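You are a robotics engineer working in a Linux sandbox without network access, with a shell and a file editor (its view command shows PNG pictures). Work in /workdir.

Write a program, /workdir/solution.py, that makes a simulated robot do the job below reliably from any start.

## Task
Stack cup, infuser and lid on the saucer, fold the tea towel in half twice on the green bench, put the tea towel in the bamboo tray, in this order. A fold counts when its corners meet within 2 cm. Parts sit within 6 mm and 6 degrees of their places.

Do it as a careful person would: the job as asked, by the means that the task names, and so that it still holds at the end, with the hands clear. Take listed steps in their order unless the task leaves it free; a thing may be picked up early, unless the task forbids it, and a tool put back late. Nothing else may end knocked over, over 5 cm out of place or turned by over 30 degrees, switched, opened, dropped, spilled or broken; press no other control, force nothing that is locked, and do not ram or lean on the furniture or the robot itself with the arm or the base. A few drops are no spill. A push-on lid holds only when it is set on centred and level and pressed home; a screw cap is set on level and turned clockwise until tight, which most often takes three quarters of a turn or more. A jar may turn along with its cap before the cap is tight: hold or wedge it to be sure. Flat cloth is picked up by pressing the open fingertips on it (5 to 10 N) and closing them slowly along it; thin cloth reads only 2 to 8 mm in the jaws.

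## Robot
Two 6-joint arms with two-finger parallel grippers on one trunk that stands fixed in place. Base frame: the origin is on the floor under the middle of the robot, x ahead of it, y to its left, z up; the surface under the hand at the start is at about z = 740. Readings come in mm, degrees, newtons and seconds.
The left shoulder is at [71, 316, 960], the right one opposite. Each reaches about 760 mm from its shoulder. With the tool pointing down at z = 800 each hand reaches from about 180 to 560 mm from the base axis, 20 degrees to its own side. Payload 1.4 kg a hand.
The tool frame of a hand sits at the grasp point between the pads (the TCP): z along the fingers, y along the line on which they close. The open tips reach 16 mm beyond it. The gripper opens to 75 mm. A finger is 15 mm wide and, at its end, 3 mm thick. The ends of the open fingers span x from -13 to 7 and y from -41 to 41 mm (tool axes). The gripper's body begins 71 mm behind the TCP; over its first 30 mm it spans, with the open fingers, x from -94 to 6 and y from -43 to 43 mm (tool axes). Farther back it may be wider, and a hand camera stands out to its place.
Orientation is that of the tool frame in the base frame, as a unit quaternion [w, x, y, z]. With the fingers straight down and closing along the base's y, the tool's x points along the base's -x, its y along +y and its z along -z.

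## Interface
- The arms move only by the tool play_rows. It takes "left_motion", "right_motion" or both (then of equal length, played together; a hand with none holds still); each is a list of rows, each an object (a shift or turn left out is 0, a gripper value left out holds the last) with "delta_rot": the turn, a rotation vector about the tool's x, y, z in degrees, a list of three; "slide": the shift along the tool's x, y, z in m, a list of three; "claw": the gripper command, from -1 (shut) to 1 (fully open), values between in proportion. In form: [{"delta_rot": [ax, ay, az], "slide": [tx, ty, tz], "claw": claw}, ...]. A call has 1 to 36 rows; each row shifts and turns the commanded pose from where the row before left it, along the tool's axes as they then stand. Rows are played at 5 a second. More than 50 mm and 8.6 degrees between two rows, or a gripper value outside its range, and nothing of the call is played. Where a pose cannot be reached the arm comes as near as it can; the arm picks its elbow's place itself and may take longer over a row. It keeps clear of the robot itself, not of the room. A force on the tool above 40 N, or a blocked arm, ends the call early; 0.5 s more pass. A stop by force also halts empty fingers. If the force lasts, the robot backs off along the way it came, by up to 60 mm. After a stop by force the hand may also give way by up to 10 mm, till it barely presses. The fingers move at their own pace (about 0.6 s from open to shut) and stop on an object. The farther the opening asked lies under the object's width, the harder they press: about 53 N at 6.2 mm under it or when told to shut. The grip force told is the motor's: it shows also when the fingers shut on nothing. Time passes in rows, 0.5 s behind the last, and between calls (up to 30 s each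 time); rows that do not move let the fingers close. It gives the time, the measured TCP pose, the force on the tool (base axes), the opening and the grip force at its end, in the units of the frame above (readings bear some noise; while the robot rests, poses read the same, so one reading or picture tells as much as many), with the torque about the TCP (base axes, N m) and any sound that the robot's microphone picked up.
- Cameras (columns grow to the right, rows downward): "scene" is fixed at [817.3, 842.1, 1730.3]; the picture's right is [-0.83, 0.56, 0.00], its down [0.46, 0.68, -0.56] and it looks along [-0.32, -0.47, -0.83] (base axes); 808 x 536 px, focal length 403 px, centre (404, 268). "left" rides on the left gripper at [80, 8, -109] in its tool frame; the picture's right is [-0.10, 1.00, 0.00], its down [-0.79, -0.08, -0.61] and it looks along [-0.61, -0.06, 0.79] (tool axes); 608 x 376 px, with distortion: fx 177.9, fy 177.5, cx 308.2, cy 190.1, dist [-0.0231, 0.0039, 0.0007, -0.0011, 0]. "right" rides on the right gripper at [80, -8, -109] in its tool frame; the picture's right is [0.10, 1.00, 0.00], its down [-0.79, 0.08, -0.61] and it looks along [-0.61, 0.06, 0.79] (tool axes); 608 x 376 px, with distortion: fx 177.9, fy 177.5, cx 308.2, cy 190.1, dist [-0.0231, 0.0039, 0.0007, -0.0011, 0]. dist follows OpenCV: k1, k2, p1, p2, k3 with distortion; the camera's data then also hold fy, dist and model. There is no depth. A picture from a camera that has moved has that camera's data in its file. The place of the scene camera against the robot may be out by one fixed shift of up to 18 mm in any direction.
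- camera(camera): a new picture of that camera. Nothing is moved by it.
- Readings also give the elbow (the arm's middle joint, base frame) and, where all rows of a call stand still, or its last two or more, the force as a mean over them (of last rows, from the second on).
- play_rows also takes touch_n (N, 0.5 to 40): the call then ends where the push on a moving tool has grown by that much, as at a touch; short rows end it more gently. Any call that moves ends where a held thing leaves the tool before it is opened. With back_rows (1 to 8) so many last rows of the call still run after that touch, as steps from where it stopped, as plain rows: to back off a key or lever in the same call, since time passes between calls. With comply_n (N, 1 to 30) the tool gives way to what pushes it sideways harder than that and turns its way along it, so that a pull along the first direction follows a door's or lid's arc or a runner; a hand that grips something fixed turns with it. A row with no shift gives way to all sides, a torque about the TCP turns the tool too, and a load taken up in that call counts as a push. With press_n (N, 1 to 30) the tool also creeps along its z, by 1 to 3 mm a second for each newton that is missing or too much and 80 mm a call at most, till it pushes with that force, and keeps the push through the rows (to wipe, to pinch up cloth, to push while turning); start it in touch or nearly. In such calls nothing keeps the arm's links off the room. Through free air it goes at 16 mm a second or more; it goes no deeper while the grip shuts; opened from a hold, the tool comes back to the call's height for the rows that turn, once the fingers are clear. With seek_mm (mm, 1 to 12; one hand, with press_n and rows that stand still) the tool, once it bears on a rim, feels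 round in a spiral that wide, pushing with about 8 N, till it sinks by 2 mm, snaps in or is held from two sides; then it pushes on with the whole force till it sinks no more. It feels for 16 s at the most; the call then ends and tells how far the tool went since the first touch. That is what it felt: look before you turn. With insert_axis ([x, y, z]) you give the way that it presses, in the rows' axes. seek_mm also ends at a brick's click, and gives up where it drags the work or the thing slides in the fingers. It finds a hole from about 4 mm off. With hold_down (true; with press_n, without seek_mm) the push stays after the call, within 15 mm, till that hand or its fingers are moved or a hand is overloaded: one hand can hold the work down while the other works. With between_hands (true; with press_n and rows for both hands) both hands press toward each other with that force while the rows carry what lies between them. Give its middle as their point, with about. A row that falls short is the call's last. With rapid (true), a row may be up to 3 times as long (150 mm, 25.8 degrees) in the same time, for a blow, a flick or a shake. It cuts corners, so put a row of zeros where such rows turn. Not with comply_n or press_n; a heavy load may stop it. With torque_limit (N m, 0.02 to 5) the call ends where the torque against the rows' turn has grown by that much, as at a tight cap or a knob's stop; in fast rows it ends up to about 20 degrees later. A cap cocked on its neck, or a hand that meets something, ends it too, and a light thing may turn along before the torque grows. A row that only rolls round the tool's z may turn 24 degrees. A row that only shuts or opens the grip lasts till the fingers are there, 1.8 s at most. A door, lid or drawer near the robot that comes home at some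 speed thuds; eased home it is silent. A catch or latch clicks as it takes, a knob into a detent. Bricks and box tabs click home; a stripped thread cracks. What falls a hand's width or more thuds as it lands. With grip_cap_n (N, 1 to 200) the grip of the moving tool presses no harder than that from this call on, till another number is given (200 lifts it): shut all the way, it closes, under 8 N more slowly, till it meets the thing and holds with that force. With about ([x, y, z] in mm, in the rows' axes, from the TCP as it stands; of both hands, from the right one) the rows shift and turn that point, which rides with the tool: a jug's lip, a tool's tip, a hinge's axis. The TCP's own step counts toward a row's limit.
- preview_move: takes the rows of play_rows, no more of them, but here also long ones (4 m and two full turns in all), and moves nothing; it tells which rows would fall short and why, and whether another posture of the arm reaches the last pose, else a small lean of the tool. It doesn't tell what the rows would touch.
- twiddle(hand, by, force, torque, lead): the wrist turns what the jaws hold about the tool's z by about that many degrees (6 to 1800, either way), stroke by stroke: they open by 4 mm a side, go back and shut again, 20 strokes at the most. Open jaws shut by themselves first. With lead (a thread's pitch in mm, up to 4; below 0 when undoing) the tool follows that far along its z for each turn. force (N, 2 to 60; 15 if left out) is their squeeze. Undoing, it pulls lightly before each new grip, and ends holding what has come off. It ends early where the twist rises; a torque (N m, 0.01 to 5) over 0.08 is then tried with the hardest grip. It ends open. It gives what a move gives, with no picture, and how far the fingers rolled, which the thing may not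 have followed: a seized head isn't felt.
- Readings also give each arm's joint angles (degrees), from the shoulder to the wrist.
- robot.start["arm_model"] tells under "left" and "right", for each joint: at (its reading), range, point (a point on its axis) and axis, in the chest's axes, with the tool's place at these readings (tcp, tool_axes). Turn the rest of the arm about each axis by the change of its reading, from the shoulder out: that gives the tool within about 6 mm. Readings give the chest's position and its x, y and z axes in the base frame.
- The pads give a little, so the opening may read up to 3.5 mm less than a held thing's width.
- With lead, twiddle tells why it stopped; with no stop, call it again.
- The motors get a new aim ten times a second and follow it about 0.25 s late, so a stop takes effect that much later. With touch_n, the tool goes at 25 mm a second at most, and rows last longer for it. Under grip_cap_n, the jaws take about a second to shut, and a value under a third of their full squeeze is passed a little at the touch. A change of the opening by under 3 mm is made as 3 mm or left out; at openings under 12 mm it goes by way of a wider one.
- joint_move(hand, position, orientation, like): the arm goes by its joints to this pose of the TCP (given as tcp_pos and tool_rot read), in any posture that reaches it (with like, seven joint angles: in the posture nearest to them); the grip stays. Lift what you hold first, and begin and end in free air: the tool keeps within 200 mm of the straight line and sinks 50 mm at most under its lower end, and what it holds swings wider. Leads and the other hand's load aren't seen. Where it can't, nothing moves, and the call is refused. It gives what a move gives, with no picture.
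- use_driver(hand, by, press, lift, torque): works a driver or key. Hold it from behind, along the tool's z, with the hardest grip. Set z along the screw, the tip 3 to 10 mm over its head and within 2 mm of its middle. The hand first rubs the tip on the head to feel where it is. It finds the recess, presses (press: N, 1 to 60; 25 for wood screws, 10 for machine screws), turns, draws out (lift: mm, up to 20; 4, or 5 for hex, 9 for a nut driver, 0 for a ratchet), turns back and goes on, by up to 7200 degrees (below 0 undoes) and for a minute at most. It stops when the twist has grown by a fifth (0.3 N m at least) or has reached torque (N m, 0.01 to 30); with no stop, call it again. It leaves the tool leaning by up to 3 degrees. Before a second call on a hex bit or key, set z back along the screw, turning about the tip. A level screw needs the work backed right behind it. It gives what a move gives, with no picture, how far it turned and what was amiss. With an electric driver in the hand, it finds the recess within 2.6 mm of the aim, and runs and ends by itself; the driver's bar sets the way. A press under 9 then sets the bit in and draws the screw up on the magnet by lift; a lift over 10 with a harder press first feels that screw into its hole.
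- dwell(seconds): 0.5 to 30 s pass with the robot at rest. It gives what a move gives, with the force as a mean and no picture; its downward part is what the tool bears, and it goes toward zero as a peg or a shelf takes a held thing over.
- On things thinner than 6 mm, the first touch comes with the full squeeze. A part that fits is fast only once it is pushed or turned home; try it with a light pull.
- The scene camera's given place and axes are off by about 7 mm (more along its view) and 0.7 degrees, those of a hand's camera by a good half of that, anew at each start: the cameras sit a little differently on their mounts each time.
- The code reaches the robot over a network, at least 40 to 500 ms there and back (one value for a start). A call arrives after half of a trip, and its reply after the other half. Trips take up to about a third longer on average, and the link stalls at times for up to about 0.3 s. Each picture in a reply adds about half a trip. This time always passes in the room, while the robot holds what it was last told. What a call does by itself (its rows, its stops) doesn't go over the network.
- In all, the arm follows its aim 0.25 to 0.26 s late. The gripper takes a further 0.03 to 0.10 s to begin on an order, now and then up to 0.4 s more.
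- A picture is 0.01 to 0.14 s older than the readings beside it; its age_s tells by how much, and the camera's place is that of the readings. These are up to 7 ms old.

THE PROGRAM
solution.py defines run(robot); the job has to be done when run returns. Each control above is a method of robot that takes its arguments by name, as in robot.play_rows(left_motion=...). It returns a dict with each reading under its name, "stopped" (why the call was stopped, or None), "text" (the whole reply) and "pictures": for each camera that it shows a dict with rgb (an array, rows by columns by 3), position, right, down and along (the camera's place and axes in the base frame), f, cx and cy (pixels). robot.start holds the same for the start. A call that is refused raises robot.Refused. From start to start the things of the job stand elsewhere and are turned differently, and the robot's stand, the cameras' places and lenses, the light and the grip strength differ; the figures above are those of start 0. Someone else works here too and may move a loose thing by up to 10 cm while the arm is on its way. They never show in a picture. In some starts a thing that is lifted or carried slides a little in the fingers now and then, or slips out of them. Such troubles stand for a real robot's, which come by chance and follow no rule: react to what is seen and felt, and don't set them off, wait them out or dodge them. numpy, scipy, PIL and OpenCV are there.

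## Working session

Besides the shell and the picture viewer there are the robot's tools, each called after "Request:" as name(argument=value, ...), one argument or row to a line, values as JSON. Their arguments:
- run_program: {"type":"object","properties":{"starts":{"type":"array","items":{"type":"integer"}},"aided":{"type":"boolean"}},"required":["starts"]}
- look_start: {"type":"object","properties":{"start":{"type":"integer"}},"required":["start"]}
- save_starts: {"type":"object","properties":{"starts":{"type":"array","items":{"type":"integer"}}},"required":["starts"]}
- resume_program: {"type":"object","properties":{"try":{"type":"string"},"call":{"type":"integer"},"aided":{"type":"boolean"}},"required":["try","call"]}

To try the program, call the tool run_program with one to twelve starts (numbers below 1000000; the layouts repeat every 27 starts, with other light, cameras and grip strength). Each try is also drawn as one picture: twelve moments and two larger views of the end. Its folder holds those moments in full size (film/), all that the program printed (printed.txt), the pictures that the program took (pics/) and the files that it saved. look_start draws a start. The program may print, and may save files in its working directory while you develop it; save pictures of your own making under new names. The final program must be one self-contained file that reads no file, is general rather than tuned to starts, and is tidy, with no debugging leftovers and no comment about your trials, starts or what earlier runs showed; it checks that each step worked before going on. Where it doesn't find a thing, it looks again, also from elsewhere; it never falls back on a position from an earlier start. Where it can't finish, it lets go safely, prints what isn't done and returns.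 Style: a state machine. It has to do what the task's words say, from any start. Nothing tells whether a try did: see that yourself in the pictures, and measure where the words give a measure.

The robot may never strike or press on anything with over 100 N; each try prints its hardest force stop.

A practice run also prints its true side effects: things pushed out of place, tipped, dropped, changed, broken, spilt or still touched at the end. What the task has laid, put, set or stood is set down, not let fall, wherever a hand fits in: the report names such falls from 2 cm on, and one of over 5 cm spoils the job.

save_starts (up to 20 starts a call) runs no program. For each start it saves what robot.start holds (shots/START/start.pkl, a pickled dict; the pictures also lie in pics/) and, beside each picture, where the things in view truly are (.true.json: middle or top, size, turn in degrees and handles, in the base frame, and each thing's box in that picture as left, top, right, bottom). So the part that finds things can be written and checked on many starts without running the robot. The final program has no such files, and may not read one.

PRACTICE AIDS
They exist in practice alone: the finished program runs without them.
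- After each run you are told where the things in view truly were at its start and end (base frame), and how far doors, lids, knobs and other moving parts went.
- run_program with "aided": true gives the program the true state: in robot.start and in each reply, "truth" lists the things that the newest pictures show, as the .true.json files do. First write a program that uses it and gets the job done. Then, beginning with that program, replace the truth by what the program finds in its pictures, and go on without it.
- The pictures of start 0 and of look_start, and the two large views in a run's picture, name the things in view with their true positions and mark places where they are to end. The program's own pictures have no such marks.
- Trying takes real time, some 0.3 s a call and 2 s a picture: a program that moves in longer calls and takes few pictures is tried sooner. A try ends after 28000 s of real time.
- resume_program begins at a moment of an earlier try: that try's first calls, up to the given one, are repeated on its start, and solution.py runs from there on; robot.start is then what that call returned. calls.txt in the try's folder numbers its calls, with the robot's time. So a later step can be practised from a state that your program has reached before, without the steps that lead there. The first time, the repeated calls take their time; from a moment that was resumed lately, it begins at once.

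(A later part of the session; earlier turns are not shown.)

```bash
cd /workdir; ls; wc -l src/*.py dev/*.py
```

```text
dev
pics
runs
shots
solution.py
src
start0
   207 src/a_geometry.py
   382 src/b_pictures.py
   170 src/c_parts.py
    69 src/d_outlines.py
   206 src/e_body.py
   278 src/f_stack.py
   307 src/g_towel.py
     9 dev/build.py
    27 dev/cloth_only.py
  1621 dev/core.py
    46 dev/ev.py
    36 dev/fit2.py
    32 dev/fit3.py
    37 dev/fitk.py
    56 dev/gt.py
    13 dev/gt3.py
    48 dev/hooks.py
    72 dev/lib0.py
    26 dev/rec.py
    36 dev/shape.py
    44 dev/tutil.py
    67 dev/x1.py
    16 dev/x2.py
    29 dev/x3_endover.py
   116 dev/xp.py
   204 dev/xq.py
    27 dev/xr.py
  4181 total
```

```bash
cd /workdir; cat src/e_body.py
```

```text
# ---------------------------------------------------------------------------- moving and looking

ROW_TIME = 0.2
ROWS_PER_CALL = 36
JOINT_SPEED = 55.0


class Trouble(Exception):
    """A step did not go as planned."""


class Block(namedtuple("Block", "middle half rounding top")):
    """Something to keep clear of: a box with rounded sides that reaches up to a height."""

    def gaps(self, some):
        aside = norm(np.maximum(abs(some[:, :2] - self.middle[:2]) - self.half, 0)) - self.rounding
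        above = some[:, 2] - self.top
        outside = np.hypot(np.maximum(aside, 0), np.maximum(above, 0))
        return outside + np.minimum(np.maximum(aside, above), 0) - some[:, 3]


BENCH_BLOCK = Block(np.zeros(2), 5000.0, 0.0, BENCH_Z)
TRUNK_BLOCKS = [Block(BEAM.mean(0), np.ptp(BEAM, axis=0)[:2] / 2, 0.0, BEAM[:, 2].max()),
                *(Block(SHOULDER[hand], 0.0, 52.0, 1000.0) for hand in HANDS)]


def room_for(hand, pose, opening, blocks, fingers=True):
    """How far the hand and its wrist keep from the trunk and from these blocks."""
    some = balls(hand, pose, opening)[0 if fingers else 2 * len(FINGER_BALLS):TOOL_BALLS + 3]
    return min(block.gaps(some).min() for block in blocks + TRUNK_BLOCKS)


def room_between(left, right):
    """How far the arms keep from each other with their tools at these poses."""
    some, others = balls("left", left, 0.0)[:, None], balls("right", right, 0.0)
    return (norm(some[..., :3] - others[:, :3]) - some[..., 3] - others[:, 3]).min()


def swing(hand, start, goal, arch, count):
    """Poses on the way from start to goal by the joints, with the arm raised midway by arch."""
    q0, q1 = inverse(hand, start)[0], inverse(hand, goal)[0]
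    path = []
    for t in np.linspace(0, 1, count + 1)[1:-1]:
        lift = arch * np.sin(np.pi * t) ** 0.7 * np.array([0, -1, 0, 0.5, 0, 0])
        q = np.clip(q0 + (q1 - q0) * t + lift, JOINT_LOW + 3, JOINT_HIGH - 3)
        path.append(forward(hand, q)[0])
    return path + [goal]


def claw(opening):
    return float(np.clip(2 * opening / FULL_OPENING - 1, -1, 1))


def row(start, end, opening=None):
    """The row that leads from one pose to the next."""
    step = start.inverse() @ end
    grip = {} if opening is None else {"claw": claw(opening)}
    return {"slide": (step.p / 1000).tolist(), "delta_rot": turn_of(step.R).tolist(), **grip}


def camera_pose(data):
    u, _, v = np.linalg.svd(np.c_[data["right"], data["down"], data["along"]])
    return Pose(np.array(data["position"], float), u @ v)


class Body:
    """Both arms and all cameras, spoken to in the corrected frame."""

    def __init__(self, robot):
        self.robot, self.state = robot, robot.start
        self.chroma = {}
        pictures = robot.start["pictures"]
        scene = Picture(pictures["scene"], camera_pose(pictures["scene"]))
        scene.hide_beam()
        self.calibration = Calibration(find_bench(scene))
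        for name in ("scene",) + HANDS:
            self.develop(name, pictures[name])

    def read(self, hand):
        w, x, y, z = self.state[hand + "_tool_rot"]
        return Pose(np.array(self.state[hand + "_tcp_pos"], float),
                    Rotation.from_quat([x, y, z, w]).as_matrix())

    def pose(self, hand):
        return self.calibration.true_pose(hand, self.read(hand))

    def opening(self, hand):
        return self.state[hand + "_width"]

    def reaches(self, hand, pose, spare=8.0):
        return in_reach(hand, pose, spare - 25) and in_reach(
            hand, self.calibration.read_pose(hand, pose), spare)

    def look(self, name):
        return self.develop(name, self.robot.camera(camera=name)["pictures"][name])

    def develop(self, name, data):
        """Make a Picture of a camera's data, and learn from it where that camera is."""
        calibration, read = self.calibration, camera_pose(data)
        if name != "scene":
            read = Pose(self.read(name).p, read.R @ CAMERA_MOUNT[name].R.T)
        pose = calibration.camera(name, read)(calibration.x[calibration.PART[name]])
        picture = Picture(data, pose, self.chroma.get(name))
        self.chroma[name] = picture.bench_chroma
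        if name != "scene":
            if self.opening(name) > FULL_OPENING - 2 and not calibration.knows_mount(name):
                calibration.fit_fingers(name, picture, self.opening(name))
            picture.hide_hand(calibration.mount(name), self.opening(name))
        picture.hide_beam()
        for hand in HANDS:
            if hand != name:
                picture.hide_balls(balls(hand, self.pose(hand), self.opening(hand)))
        calibration.fit_bench(name, read, picture)
        return picture

    def play(self, rows, **options):
        """Play rows of equal length for one hand or both. Returns why they stopped early."""
        for first in range(0, len(next(iter(rows.values()))), ROWS_PER_CALL):
            motions = {hand + "_motion": some[first:first + ROWS_PER_CALL]
                       for hand, some in rows.items()}
            self.state = self.robot.play_rows(**motions, **options)
            if self.state["stopped"]:
                return self.state["stopped"]
            if "out of reach" in self.state["text"]:
                return "out of reach"
        return None

    def reads(self, paths):
        """The paths as the arms would read them, each from where its hand stands."""
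        return {hand: [self.read(hand)] + [self.calibration.read_pose(hand, pose) for pose in path]
                for hand, path in paths.items()}

    def can(self, paths):
        """Whether the robot would get through these waypoints without meeting itself."""
        motions = {hand + "_motion": [row(a, b) for a, b in zip(poses, poses[1:])]
                   for hand, poses in self.reads(paths).items()}
        return "fall short" not in self.robot.preview_move(**motions)["text"]

    def move(self, paths, speed=200.0, spin=38.0, opening=None, **options):
        """Lead the hands through their waypoints, in step with each other."""
        reads = self.reads(paths)
        twists = {hand: np.array([a.twist_to(b) for a, b in zip(poses, poses[1:])])
                  for hand, poses in reads.items()}
        seconds = 1e-3
        for hand, poses in reads.items():
            joints = np.diff([inverse(hand, pose)[0] for pose in poses], axis=0)
            seconds = np.maximum(seconds, np.max([norm(twists[hand][:, :3]) / speed,
                                                  norm(twists[hand][:, 3:]) / spin,
                                                  abs(joints).max(1) / JOINT_SPEED], axis=0))
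        clock = np.r_[0, np.cumsum(seconds)]
        ticks = np.linspace(0, clock[-1], 1 + int(np.ceil(clock[-1] / ROW_TIME)))
        progress = np.interp(ticks, clock, np.arange(len(clock)))
        legs = np.minimum(progress.astype(int), len(seconds) - 1)
        rows = {}
        for hand, poses in reads.items():
            steps = [poses[k].nudged((t - k) * twists[hand][k]) for t, k in zip(progress, legs)]
            rows[hand] = [row(a, b, opening) for a, b in zip(steps, steps[1:])]
        return self.play(rows, **options)

    def lead(self, paths, **options):
        """Move, and take an early stop for trouble."""
        stopped = self.move(paths, **options)
        if stopped:
            raise Trouble(f"the arm stopped ({stopped})")

    def settle(self, goals, tolerance=1.0, tries=3):
        """Work off what sag and friction have left between the hands and their goals."""
        for _ in range(tries):
            off = {hand: [goal] for hand, goal in goals.items()
                   if norm(self.pose(hand).p - goal.p) > tolerance}
            if not off or self.move(off, speed=60.0):
                return

    def way_for(self, goals, blocks):
        """Swings to these goals, in an arch that is as high as it has to be; None if there is none."""
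        for arch in (0, 6, 12, 20, 30, 42):
            paths = {hand: swing(hand, self.pose(hand), goal, arch, 12)
                     for hand, goal in goals.items()}
            rooms = [[room_for(hand, pose, self.opening(hand), blocks + [BENCH_BLOCK])
                      for pose in [self.pose(hand)] + path] for hand, path in paths.items()]
            clear = all(min(room) >= min(25, room[0] - 2, room[-1] - 2) for room in rooms)
            if clear and self.can(paths):
                return paths
        return None

    def travel(self, goals, blocks, opening=None):
        """Swing empty hands to their goals: together if they can, else one after the other."""
        for hands in [list(goals)] + [[hand] for hand in goals if len(goals) > 1]:
            paths = self.way_for({hand: goals[hand] for hand in hands}, blocks)
            if paths:
                self.lead(paths, opening=opening)
                rest = {hand: goal for hand, goal in goals.items() if hand not in hands}
                return rest and self.travel(rest, blocks, opening)
        raise Trouble("no free way for the arm")

    def grip(self, hands, opening, pace=12.0, **options):
        """Open or shut the fingers by so many mm a row."""
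        for _ in range(5):
            count = max(2, int(max(abs(self.opening(hand) - opening) for hand in hands) / pace))
            rows = {hand: [{"claw": claw(width), "delta_rot": [0, 0, 0.02 * (-1) ** k]} for k, width
                           in enumerate(np.linspace(self.opening(hand), opening, count + 1)[1:])]
                    + [{}] * 2 for hand in hands}
            if not self.play(rows, **options):
                return
```

```bash
cd /workdir; cat src/g_towel.py; cat dev/cloth_only.py; cat dev/hooks.py
```

```text
# ---------------------------------------------------------------------------- folding

Fold = namedtuple("Fold", "way press trail")
FOLDS = (Fold(towards(-90), 7.0, {"left": 20.0, "right": 6.0}),
         Fold(towards(0), 20.0, {"left": 30.0, "right": 30.0}))
Pinch = namedtuple("Pinch", "ahead left yaw tilt")
PINCH_OPENING = 48.0
NEAREST_HEM, SPINE_Y = 294.0, -105.0
TRAY_HEIGHT = 30.0
BITE, BITE_HEIGHT, DIAGONAL = 48.0, 7.0, -55.0
EASINGS = ((1, 0), (0.6, 0), (0.6, 15), (0.25, 15), (0, 30), (-0.5, 30), (-1, 45))
LAYING = ((1, 72, 1, 30, 0), (1, 48, 1, -2, 0.2), (0.545, 45, 0.72, 0, 0.5), (0.28, 42, 0.38, 0, 0.8),
          (0, 52, 0, 16, 1), (0, 35, 0, 7, 1), (0, 0, 0, 6, 1))
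LEANS = sorted((0.4 * abs(about) + abs(across) + 1e-3 * (about ** 2 + across ** 2), about, across)
               for about in range(-60, 61, 5) for across in range(-30, 31, 5))
SKEWS = sorted((0.5 * tilt + abs(yaw), tilt, yaw) for tilt in range(0, 21, 2)
               for yaw in range(-18, 19, 3))


def on_tips(point, height, R):
    """The tool's pose with its fingertips so high over a place."""
    return Pose(at(point, height) - TIP * R[:, 2], R)


def tips(pose):
    return pose.apply([0, 0, TIP])


def raised(poses, height):
    return {hand: pose.shifted(height * UP) for hand, pose in poses.items()}


def direct(poses):
    return {hand: [pose] for hand, pose in poses.items()}


class Folder:
    """Folds the towel with both hands: each fold is lifted by its crease and laid down."""

    def __init__(self, body, stacker):
        self.body, self.stacker = body, stacker
        self.towel = self.tray = self.size = self.grasps = None
        self.folds = 0

    @property
    def fold(self):
        return FOLDS[self.folds]

    @property
    def near_hem(self):
        """How near the towel may lie: on the bench, and with room for a hand beside the trunk."""
        return max(self.body.calibration.bench.p[0] - BENCH_HALF[0] + 15, NEAREST_HEM)

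    @property
    def lane(self):
        """From where to where the bench is free between the tray and the saucer."""
        return self.tray.corners[:, 1].max(), self.stacker.where[SAUCER].p[1] - SAUCER.radius

    def blocks(self):
        if self.tray is None:
            return self.stacker.blocks()
        half = np.ptp(self.tray.corners, axis=0)[:2] / 2
        return self.stacker.blocks() + [Block(self.tray.middle, half, 0.0, BENCH_Z + TRAY_HEIGHT)]

    def look(self, *names):
        pictures = [self.body.look(name) for name in names or (*HANDS, "scene")]
        for part, pose in self.stacker.where.items():
            part.hide(pictures, pose)
        return pictures

    def find(self, pictures):
        bench = self.body.calibration.bench
        towel = Outline.find(pictures, bench, "cloth", 1.0, "blue")
        if towel is None:
            raise Trouble("the towel is not to be seen")
        self.towel = towel
        note("towel", towel)

    def survey(self):
        """Find the towel and the tray from above."""
        bench = self.body.calibration.bench
        middle = bench.p if self.towel is None else self.towel.middle
        goals = {hand: self.reaching(hand, [310, middle[1] + 210 * SIDE[hand]], 220,
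                                     pointing_down(-15 * SIDE[hand]), towards(0))
                 for hand in HANDS}
        self.body.travel(goals, self.blocks(), PINCH_OPENING)
        pictures = self.look()
        self.find(pictures)
        self.tray = Outline.find(pictures, self.body.calibration.bench, "wood", TRAY_HEIGHT)
        if self.tray is None:
            raise Trouble("the tray is not to be seen")
        note("tray", self.tray)
        if not self.folds:
            self.size = np.array([self.towel.depths.mean(), self.towel.widths.mean()])

    def reaching(self, hand, point, height, R, axis):
        """The pose in reach that is nearest to the one wished.

        It leans about the given axis rather than across it."""
        for _, about, across in LEANS:
            pose = on_tips(point, height, turn(about * axis) @ turn(across * np.cross(axis, UP)) @ R)
            if self.body.reaches(hand, pose):
                return pose
        raise Trouble(f"a place is out of the {hand} hand's reach")

    def press(self, poses, force):
        """Set the open fingertips on the cloth. Returns the options that keep them pressed."""
        body = self.body
        body.lead(direct(raised(poses, 12)))
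        body.settle(raised(poses, 10))
        body.move(direct(raised(poses, 4)), speed=40)
        down = unit(sum(-UP @ pose.R for pose in poses.values()))
        pressing = {"press_n": force, "insert_axis": down.tolist()}
        body.play({hand: [{}] * 6 for hand in poses}, **pressing)
        note("pressed", *(body.pose(hand).p - pose.p for hand, pose in poses.items()))
        return pressing

    def rise(self, height, hands=HANDS):
        self.body.move({hand: [self.body.pose(hand).shifted(height * UP)] for hand in hands})

    def shift_needed(self):
        """How the spread towel has to move for both hands to get at its middle line."""
        towel, (right, left) = self.towel, self.lane
        shift = self.near_hem - towel.point(-1, 0)[0]
        half = np.ptp(towel.corners[:, 1]) / 2 + 10
        aside = max(0, right + half - towel.middle[1]) - max(0, towel.middle[1] + half - left)
        return np.array([shift + 8 * np.sign(shift), aside, 0.0]) * (not -35 < shift < 7)

    def slide(self, shift):
        """Draw the towel over the bench, with the fingertips pressed on its leading side."""
        body, ahead = self.body, 0.8 * np.sign(shift[0])
        for tilt in range(0, 46, 3):
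            poses = {}
            for hand in HANDS:
                point = self.towel.point(ahead, 0.6 * SIDE[hand])
                poses[hand] = on_tips(point, 0, pointing_down(bearing(hand, point), tilt))
            if all(body.reaches(hand, pose.shifted(way), 20) for hand, pose in poses.items()
                   for way in (0 * UP, 50 * UP, shift, shift + 50 * UP)):
                break
        note("slide", shift, tilt)
        body.travel(raised(poses, 50), self.blocks(), PINCH_OPENING)
        pressing = self.press(poses, FOLDS[0].press)
        apart = {hand: [0, 7 * SIDE[hand], 0] for hand in HANDS}
        body.move({hand: [body.pose(hand).shifted(share * (shift + apart[hand])) for share in (0.5, 1)]
                   for hand in HANDS}, speed=50, **pressing)
        note("slid", *(body.pose(hand).p - pose.p for hand, pose in poses.items()))
        self.rise(50)

    def pinches(self):
        """Where and how the hands take the ends of the next crease."""
        if self.folds:
            width = self.towel.widths.mean()
            return {"left": Pinch(0, 1 - 70 / width, -90, 22),
                    "right": Pinch(0, 50 / width - 1, 90, 22)}
        share = 1 - 70 / self.size[0]
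        return {"left": Pinch(-share, 0, 0, 25), "right": Pinch(share, 0, 0, 32)}

    def pinch_pose(self, hand, pinch):
        """The pose in reach that comes nearest to a pinch."""
        point = self.towel.point(pinch.ahead, pinch.left)
        for _, tilt, yaw in SKEWS:
            pose = on_tips(point, 0, pointing_down(self.towel.yaw + pinch.yaw + yaw, pinch.tilt + tilt))
            if self.body.reaches(hand, pose):
                note("skew", hand, tilt, yaw)
                return pose
        raise Trouble(f"the towel is out of the {hand} hand's reach")

    def laying(self, poses, trailing, outward):
        """The hands' ways from a pinch: up till the towel hangs free, then down in an arc that
        lays both its halves out, and on a little to draw them taut."""
        fold, (right, left) = self.fold, self.lane
        hang = abs(fold.way[:2]) @ self.size / 2 - 19
        middle = sum(map(tips, poses.values())) / 2
        if self.folds:
            end = np.array([self.near_hem + (40 + hang if fold.way[0] > 0 else 20) + outward, middle[1], 0])
        else:
            spine = max(right + 36, min(SPINE_Y, left - hang - 80))
            end = np.array([self.near_hem + self.size[0] / 2 + outward, spine, 0])
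        stations = [(end - (share * hang + run) * fold.way, rest * hang + height, 1, trail)
                    for share, run, rest, height, trail in LAYING]
        stations[:0] = (middle, 60, 0, 0), (0.7 * middle + 0.3 * stations[0][0], hang - 10, 0.5, 0)
        paths = {hand: [] for hand in HANDS}
        for place, height, turned, trail in stations:
            spin = rot_z(-turned * self.towel.yaw)
            axis = spin @ rot_z(self.towel.yaw) @ np.cross(UP, fold.way)
            for hand, pose in poses.items():
                offset = spin @ (tips(pose) - middle)
                lean = turn(trail * fold.trail[hand] * (1 if hand == "right" else trailing) * axis)
                paths[hand].append(self.reaching(hand, place + offset + 1.5 * unit(offset), height,
                                                 lean @ spin @ pose.R, axis))
        return paths

    def plan_laying(self, poses, approach):
        """The first way of laying down, from the best to the easiest, that the arms get through."""
        for easing in EASINGS:
            paths = self.laying(poses, *easing)
            if self.body.can({hand: approach[hand] + paths[hand] for hand in HANDS}):
                note("easing", easing, *([np.degrees(np.arcsin(-p.R[:, 2] @ self.fold.way)) for p in paths[h]] for h in HANDS))
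                return paths
        raise Trouble("the arms would be in each other's way")

    def look_again(self):
        """Take new pictures, and make sure that the towel has stayed where it was."""
        was, pictures = self.towel, self.look()
        self.find(pictures)
        if norm(self.towel.corners - was.corners).max() > 25:
            raise Trouble("the towel is not where it was")
        return pictures

    def pinch(self):
        """Pinch up both ends of the next crease, each where its own hand sees the middle."""
        body, pinches = self.body, self.pinches()
        poses = {hand: self.pinch_pose(hand, pinches[hand]) for hand in HANDS}
        hovers = {hand: self.reaching(hand, tips(pose) + [0, 45 * SIDE[hand], 0], 85, pose.R,
                                      np.cross(UP, self.fold.way)) for hand, pose in poses.items()}
        body.travel(hovers, self.blocks(), PINCH_OPENING)
        self.plan_laying(poses, direct(poses))
        for hand, picture in zip(HANDS, self.look_again()):
            seen = self.towel.fit([picture], "cloth", 1.0, 4.0)
            poses[hand] = on_tips(seen.point(*pinches[hand][:2]), 0, poses[hand].R)
        note("aim", *map(tips, poses.values()))
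        pressing = self.press(poses, self.fold.press)
        body.grip(HANDS, 0, 10.0, **pressing)
        way = rot_z(self.towel.yaw) @ self.fold.way
        drawn = self.towel.corners - 12 * np.sign((self.towel.corners - self.towel.middle) @ way)[:, None] * way
        seen = Outline(drawn).fit(self.look(), "cloth", 1.0, 12.0)
        lopsided = [2 * (tips(body.pose(hand)) - seen.point(*pinches[hand][:2])) @ way for hand in HANDS]
        note("PINCHED", [body.opening(hand) for hand in HANDS], lopsided, seen)
        if not all(body.opening(hand) > 0.8 for hand in HANDS):
            body.grip(HANDS, PINCH_OPENING, 10.0, **pressing)
            self.rise(60)
            raise Trouble("the pinch did not take the towel")
        self.grasps = {hand: on_tips(tips(body.pose(hand)), 0, pose.R) for hand, pose in poses.items()}

    def lay(self):
        """Lift the pinched towel, lay it down folded and let go."""
        body = self.body
        paths = self.plan_laying(self.grasps, {hand: [] for hand in HANDS})
        body.lead({hand: path[:3] for hand, path in paths.items()}, speed=120)
        note("top", [body.opening(hand) for hand in HANDS])
        body.lead({hand: path[3:-2] for hand, path in paths.items()}, speed=120)
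        body.lead({hand: path[-2:] for hand, path in paths.items()}, speed=70)
        note("down", *(tips(body.pose(hand)) for hand in HANDS))
        body.grip(HANDS, 26)
        body.move({hand: [body.pose(hand).shifted(6 * self.fold.way + 45 * UP)] for hand in HANDS},
                  speed=150)
        self.folds += 1

    def bite_pose(self, inner, out, R, opening):
        """The tool's pose with one fingertip on top of the towel and the other beside it."""
        lean = turn(min(20, heading([opening + 3, BITE_HEIGHT])) * np.cross(UP, out))
        return on_tips(inner, BITE_HEIGHT, lean @ R).shifted(opening / 2 * lean @ out)

    def bite(self):
        """Take the corner where the free corners meet, so that no layer can slide.

        One fingertip pins the layers, and the other sweeps the corner up against it."""
        body, hand = self.body, "right"
        out = -towards(self.towel.yaw + DIAGONAL)
        R = pointing_down(heading(out) - 90)
        inner = self.towel.corners[3] - BITE * out
        R = self.reaching(hand, inner + BITE / 2 * out, 30, R, out).R
        aside = self.reaching("left", [400, self.towel.middle[1] + 330], 200,
                              pointing_down(-60, 15), towards(0))
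        body.travel({"left": aside, hand: self.bite_pose(inner, out, R, BITE + 16).shifted(75 * UP)},
                    self.blocks(), BITE + 16)
        pictures = self.look_again()
        inner = self.towel.fit(pictures[1:2], "cloth", 5.0, 4.0).corners[3] - BITE * out
        note("bite at", inner + BITE * out, self.towel.corners[3])
        self.press({hand: self.bite_pose(inner, out, R, BITE + 16).shifted(2 * UP)}, 7)
        for _ in range(5):
            widths = np.linspace(body.opening(hand), 0, 1 + max(2, int(body.opening(hand) / 4)))
            poses = [self.bite_pose(inner, out, R, max(width, 6)) for width in widths]
            rows = list(map(row, poses, poses[1:], widths[1:])) + [{}] * 2
            if not body.play({hand: rows}, press_n=7,
                             insert_axis=(-UP @ body.pose(hand).R).tolist()):
                break
        note("!BITTEN", body.opening(hand))
        return inner, out, R

    def put_in_tray(self, inner, out, R):
        """Lift the towel by its corner, and lay it out along the tray's diagonal."""
        body, hand = self.body, "right"
        about = wrap(self.tray.yaw - self.towel.yaw - 90)
        way = rot_z(about) @ out
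        end = self.tray.middle + (norm(self.size) / 4 - 2 - BITE) * way

        def pose(point, height, turned):
            spin = rot_z(turned * about)
            return self.reaching(hand, point, height, spin @ R, spin @ np.cross(UP, out))

        lifted, over = inner - 130 * out, end - 255 * way
        body.lead({hand: [pose(inner, 60, 0), pose(inner - 50 * out, 160, 0), pose(lifted, 285, 0)]},
                  speed=120)
        note("hang", body.opening(hand))
        body.lead({hand: [pose((lifted + over) / 2, 285, 0.5), pose(over, 285, 1)]}, speed=120)
        note("over", body.opening(hand))
        body.lead({hand: [pose(end - run * way, height, 1) for run, height in (
            (245, 245), (190, 220), (100, 160), (35, 85), (8, 35), (0, 18))]}, speed=100)
        note("!laid", body.opening(hand))
        body.grip([hand], 40, 8.0)
        last = body.pose(hand)
        body.move({hand: [last.shifted(-50 * last.R[:, 2]), last.shifted(150 * UP - 80 * way)]},
                  speed=120)
        note("!END")
import sys;sys.path.insert(0,'/workdir/dev')
from core import *
from rec import Rec
import hooks,traceback
def run(robot):
    r=Rec(robot);hooks.CTX.update(rec=r,peek=['scene']);b=r.body=Body(r);s=Stacker(b);f=Folder(b,s);hooks.CTX['objects']=[b,s,f]
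    def again(step,n=3):
        for k in range(n):
            try: return step()
            except Trouble as t:
                note('TROUBLE',t)
                if k==n-1: raise
                f.survey()
    try:
        from tutil import shot,true_foot,NAMES
        import os,core;T=shot(int(os.getcwd().split('start')[-1])%27)[1]
        for n,k in NAMES.items(): s.where[getattr(core,k)]=upright(b.calibration.bench.apply(true_foot(T,n)-T['green bench']['top']))
        s.handle=T['infuser cup']['yaw']
        b.travel({h:Pose(np.array([400,300.*SIDE[h],950]),pointing_down(15*SIDE[h],28)) for h in HANDS},s.blocks(),75);f.look();f.survey()
        for k in range(3):
            sh=f.shift_needed()
            if not sh.any(): break
            f.slide(sh);f.survey()
        for k in (0,1):
            again(f.pinch);f.lay();f.survey();note('FOLDED',f.towel,hooks.state(r))
    except Exception: traceback.print_exc(file=sys.stdout)
    r.save()
"""Development only: notes and truth."""
import numpy as np
CTX={}
def truth_corners(r):
    t=g=None
    for p in r.pics[::-1][:3]:
        T=p.get('truth')
        if not T: continue
        T={a['name']:a for a in (T['things'] if isinstance(T,dict) else T)}
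        t=t or T.get('tea towel');g=g or T.get('green bench')
    if g: CTX['top']=np.array(g['top'],float)
    if t and 'top' in CTX: return r.body.calibration.bench.apply(np.array(t['own_corners'])-CTX['top']),t
    return None,None
def I(a): return str(np.round(np.asarray(a,float)).astype(int).tolist()).replace(' ','')
def fmt(a):
    if isinstance(a,(float,np.floating)): return f'{a:.2f}'
    if hasattr(a,'corners'): return f'{I(a.middle[:2])} yaw {a.yaw:.1f} d{I(a.depths)} w{I(a.widths)}'
    if isinstance(a,(np.ndarray,list,tuple)):
        try: return str(np.round(np.asarray(a,float),1).tolist()).replace(' ','')
        except Exception: return str(a)
    return str(a)
def state(r,o=None):
    C,t=truth_corners(r)
    if C is None: return ''
    n=np.linalg.norm;gap=max(n(a-b) for a in C for b in C)
    if gap<120: s=f'GAP {gap:.1f} {I((C-C.mean(0)))} at {I(C.mean(0))}'
    elif n(C[0]-C[3])<120: s=f'HALF {I(C[0]-C[3])} {I(C[1]-C[2])} at {I(C[[3,2],:2])}'
    elif o is not None: s=f'err {I((o.corners-C)[:,:2])}'
    else: s=I(C)
    return f" || {s} top {t['top_z']}"
def pack(o):
    f=lambda k:('part',k.name) if hasattr(k,'seat') else k
    return {k:({f(a):b for a,b in v.items()} if isinstance(v,dict) else v) for k,v in vars(o).items() if k not in('body','stacker','folder','robot')}
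def note(*a):
    r=CTX.get('rec');tag=str(a[0])
    if r is not None: r.tag=tag.lstrip('!')
    if r is not None and 'objects' in CTX:
        import copy;b,*rest=CTX['objects']
        r.states[len(r.log)]=copy.deepcopy((b.calibration.x,b.calibration.P,b.chroma,[pack(o) for o in rest]),{id(p):p for p in CTX.get('keep',())})
    if CTX.get('quiet'): return
    if r is None: return print(*map(fmt,a))
    line=' '.join([f"[{len(r.log)} {r.last['t']:.0f}]",*map(fmt,a)])
    if tag[0]=='!' and CTX.get('peek'):
        for c in CTX['peek']: r.camera(camera=c)
        line+=state(r)
    elif tag in('towel','PINCHED'): line+=state(r,a[-1])
    open('notes.txt','a').write(line+'\n')
    if tag.isupper(): print(line if tag!='PINCHED' else ' '.join(line.split()[:5]))
```

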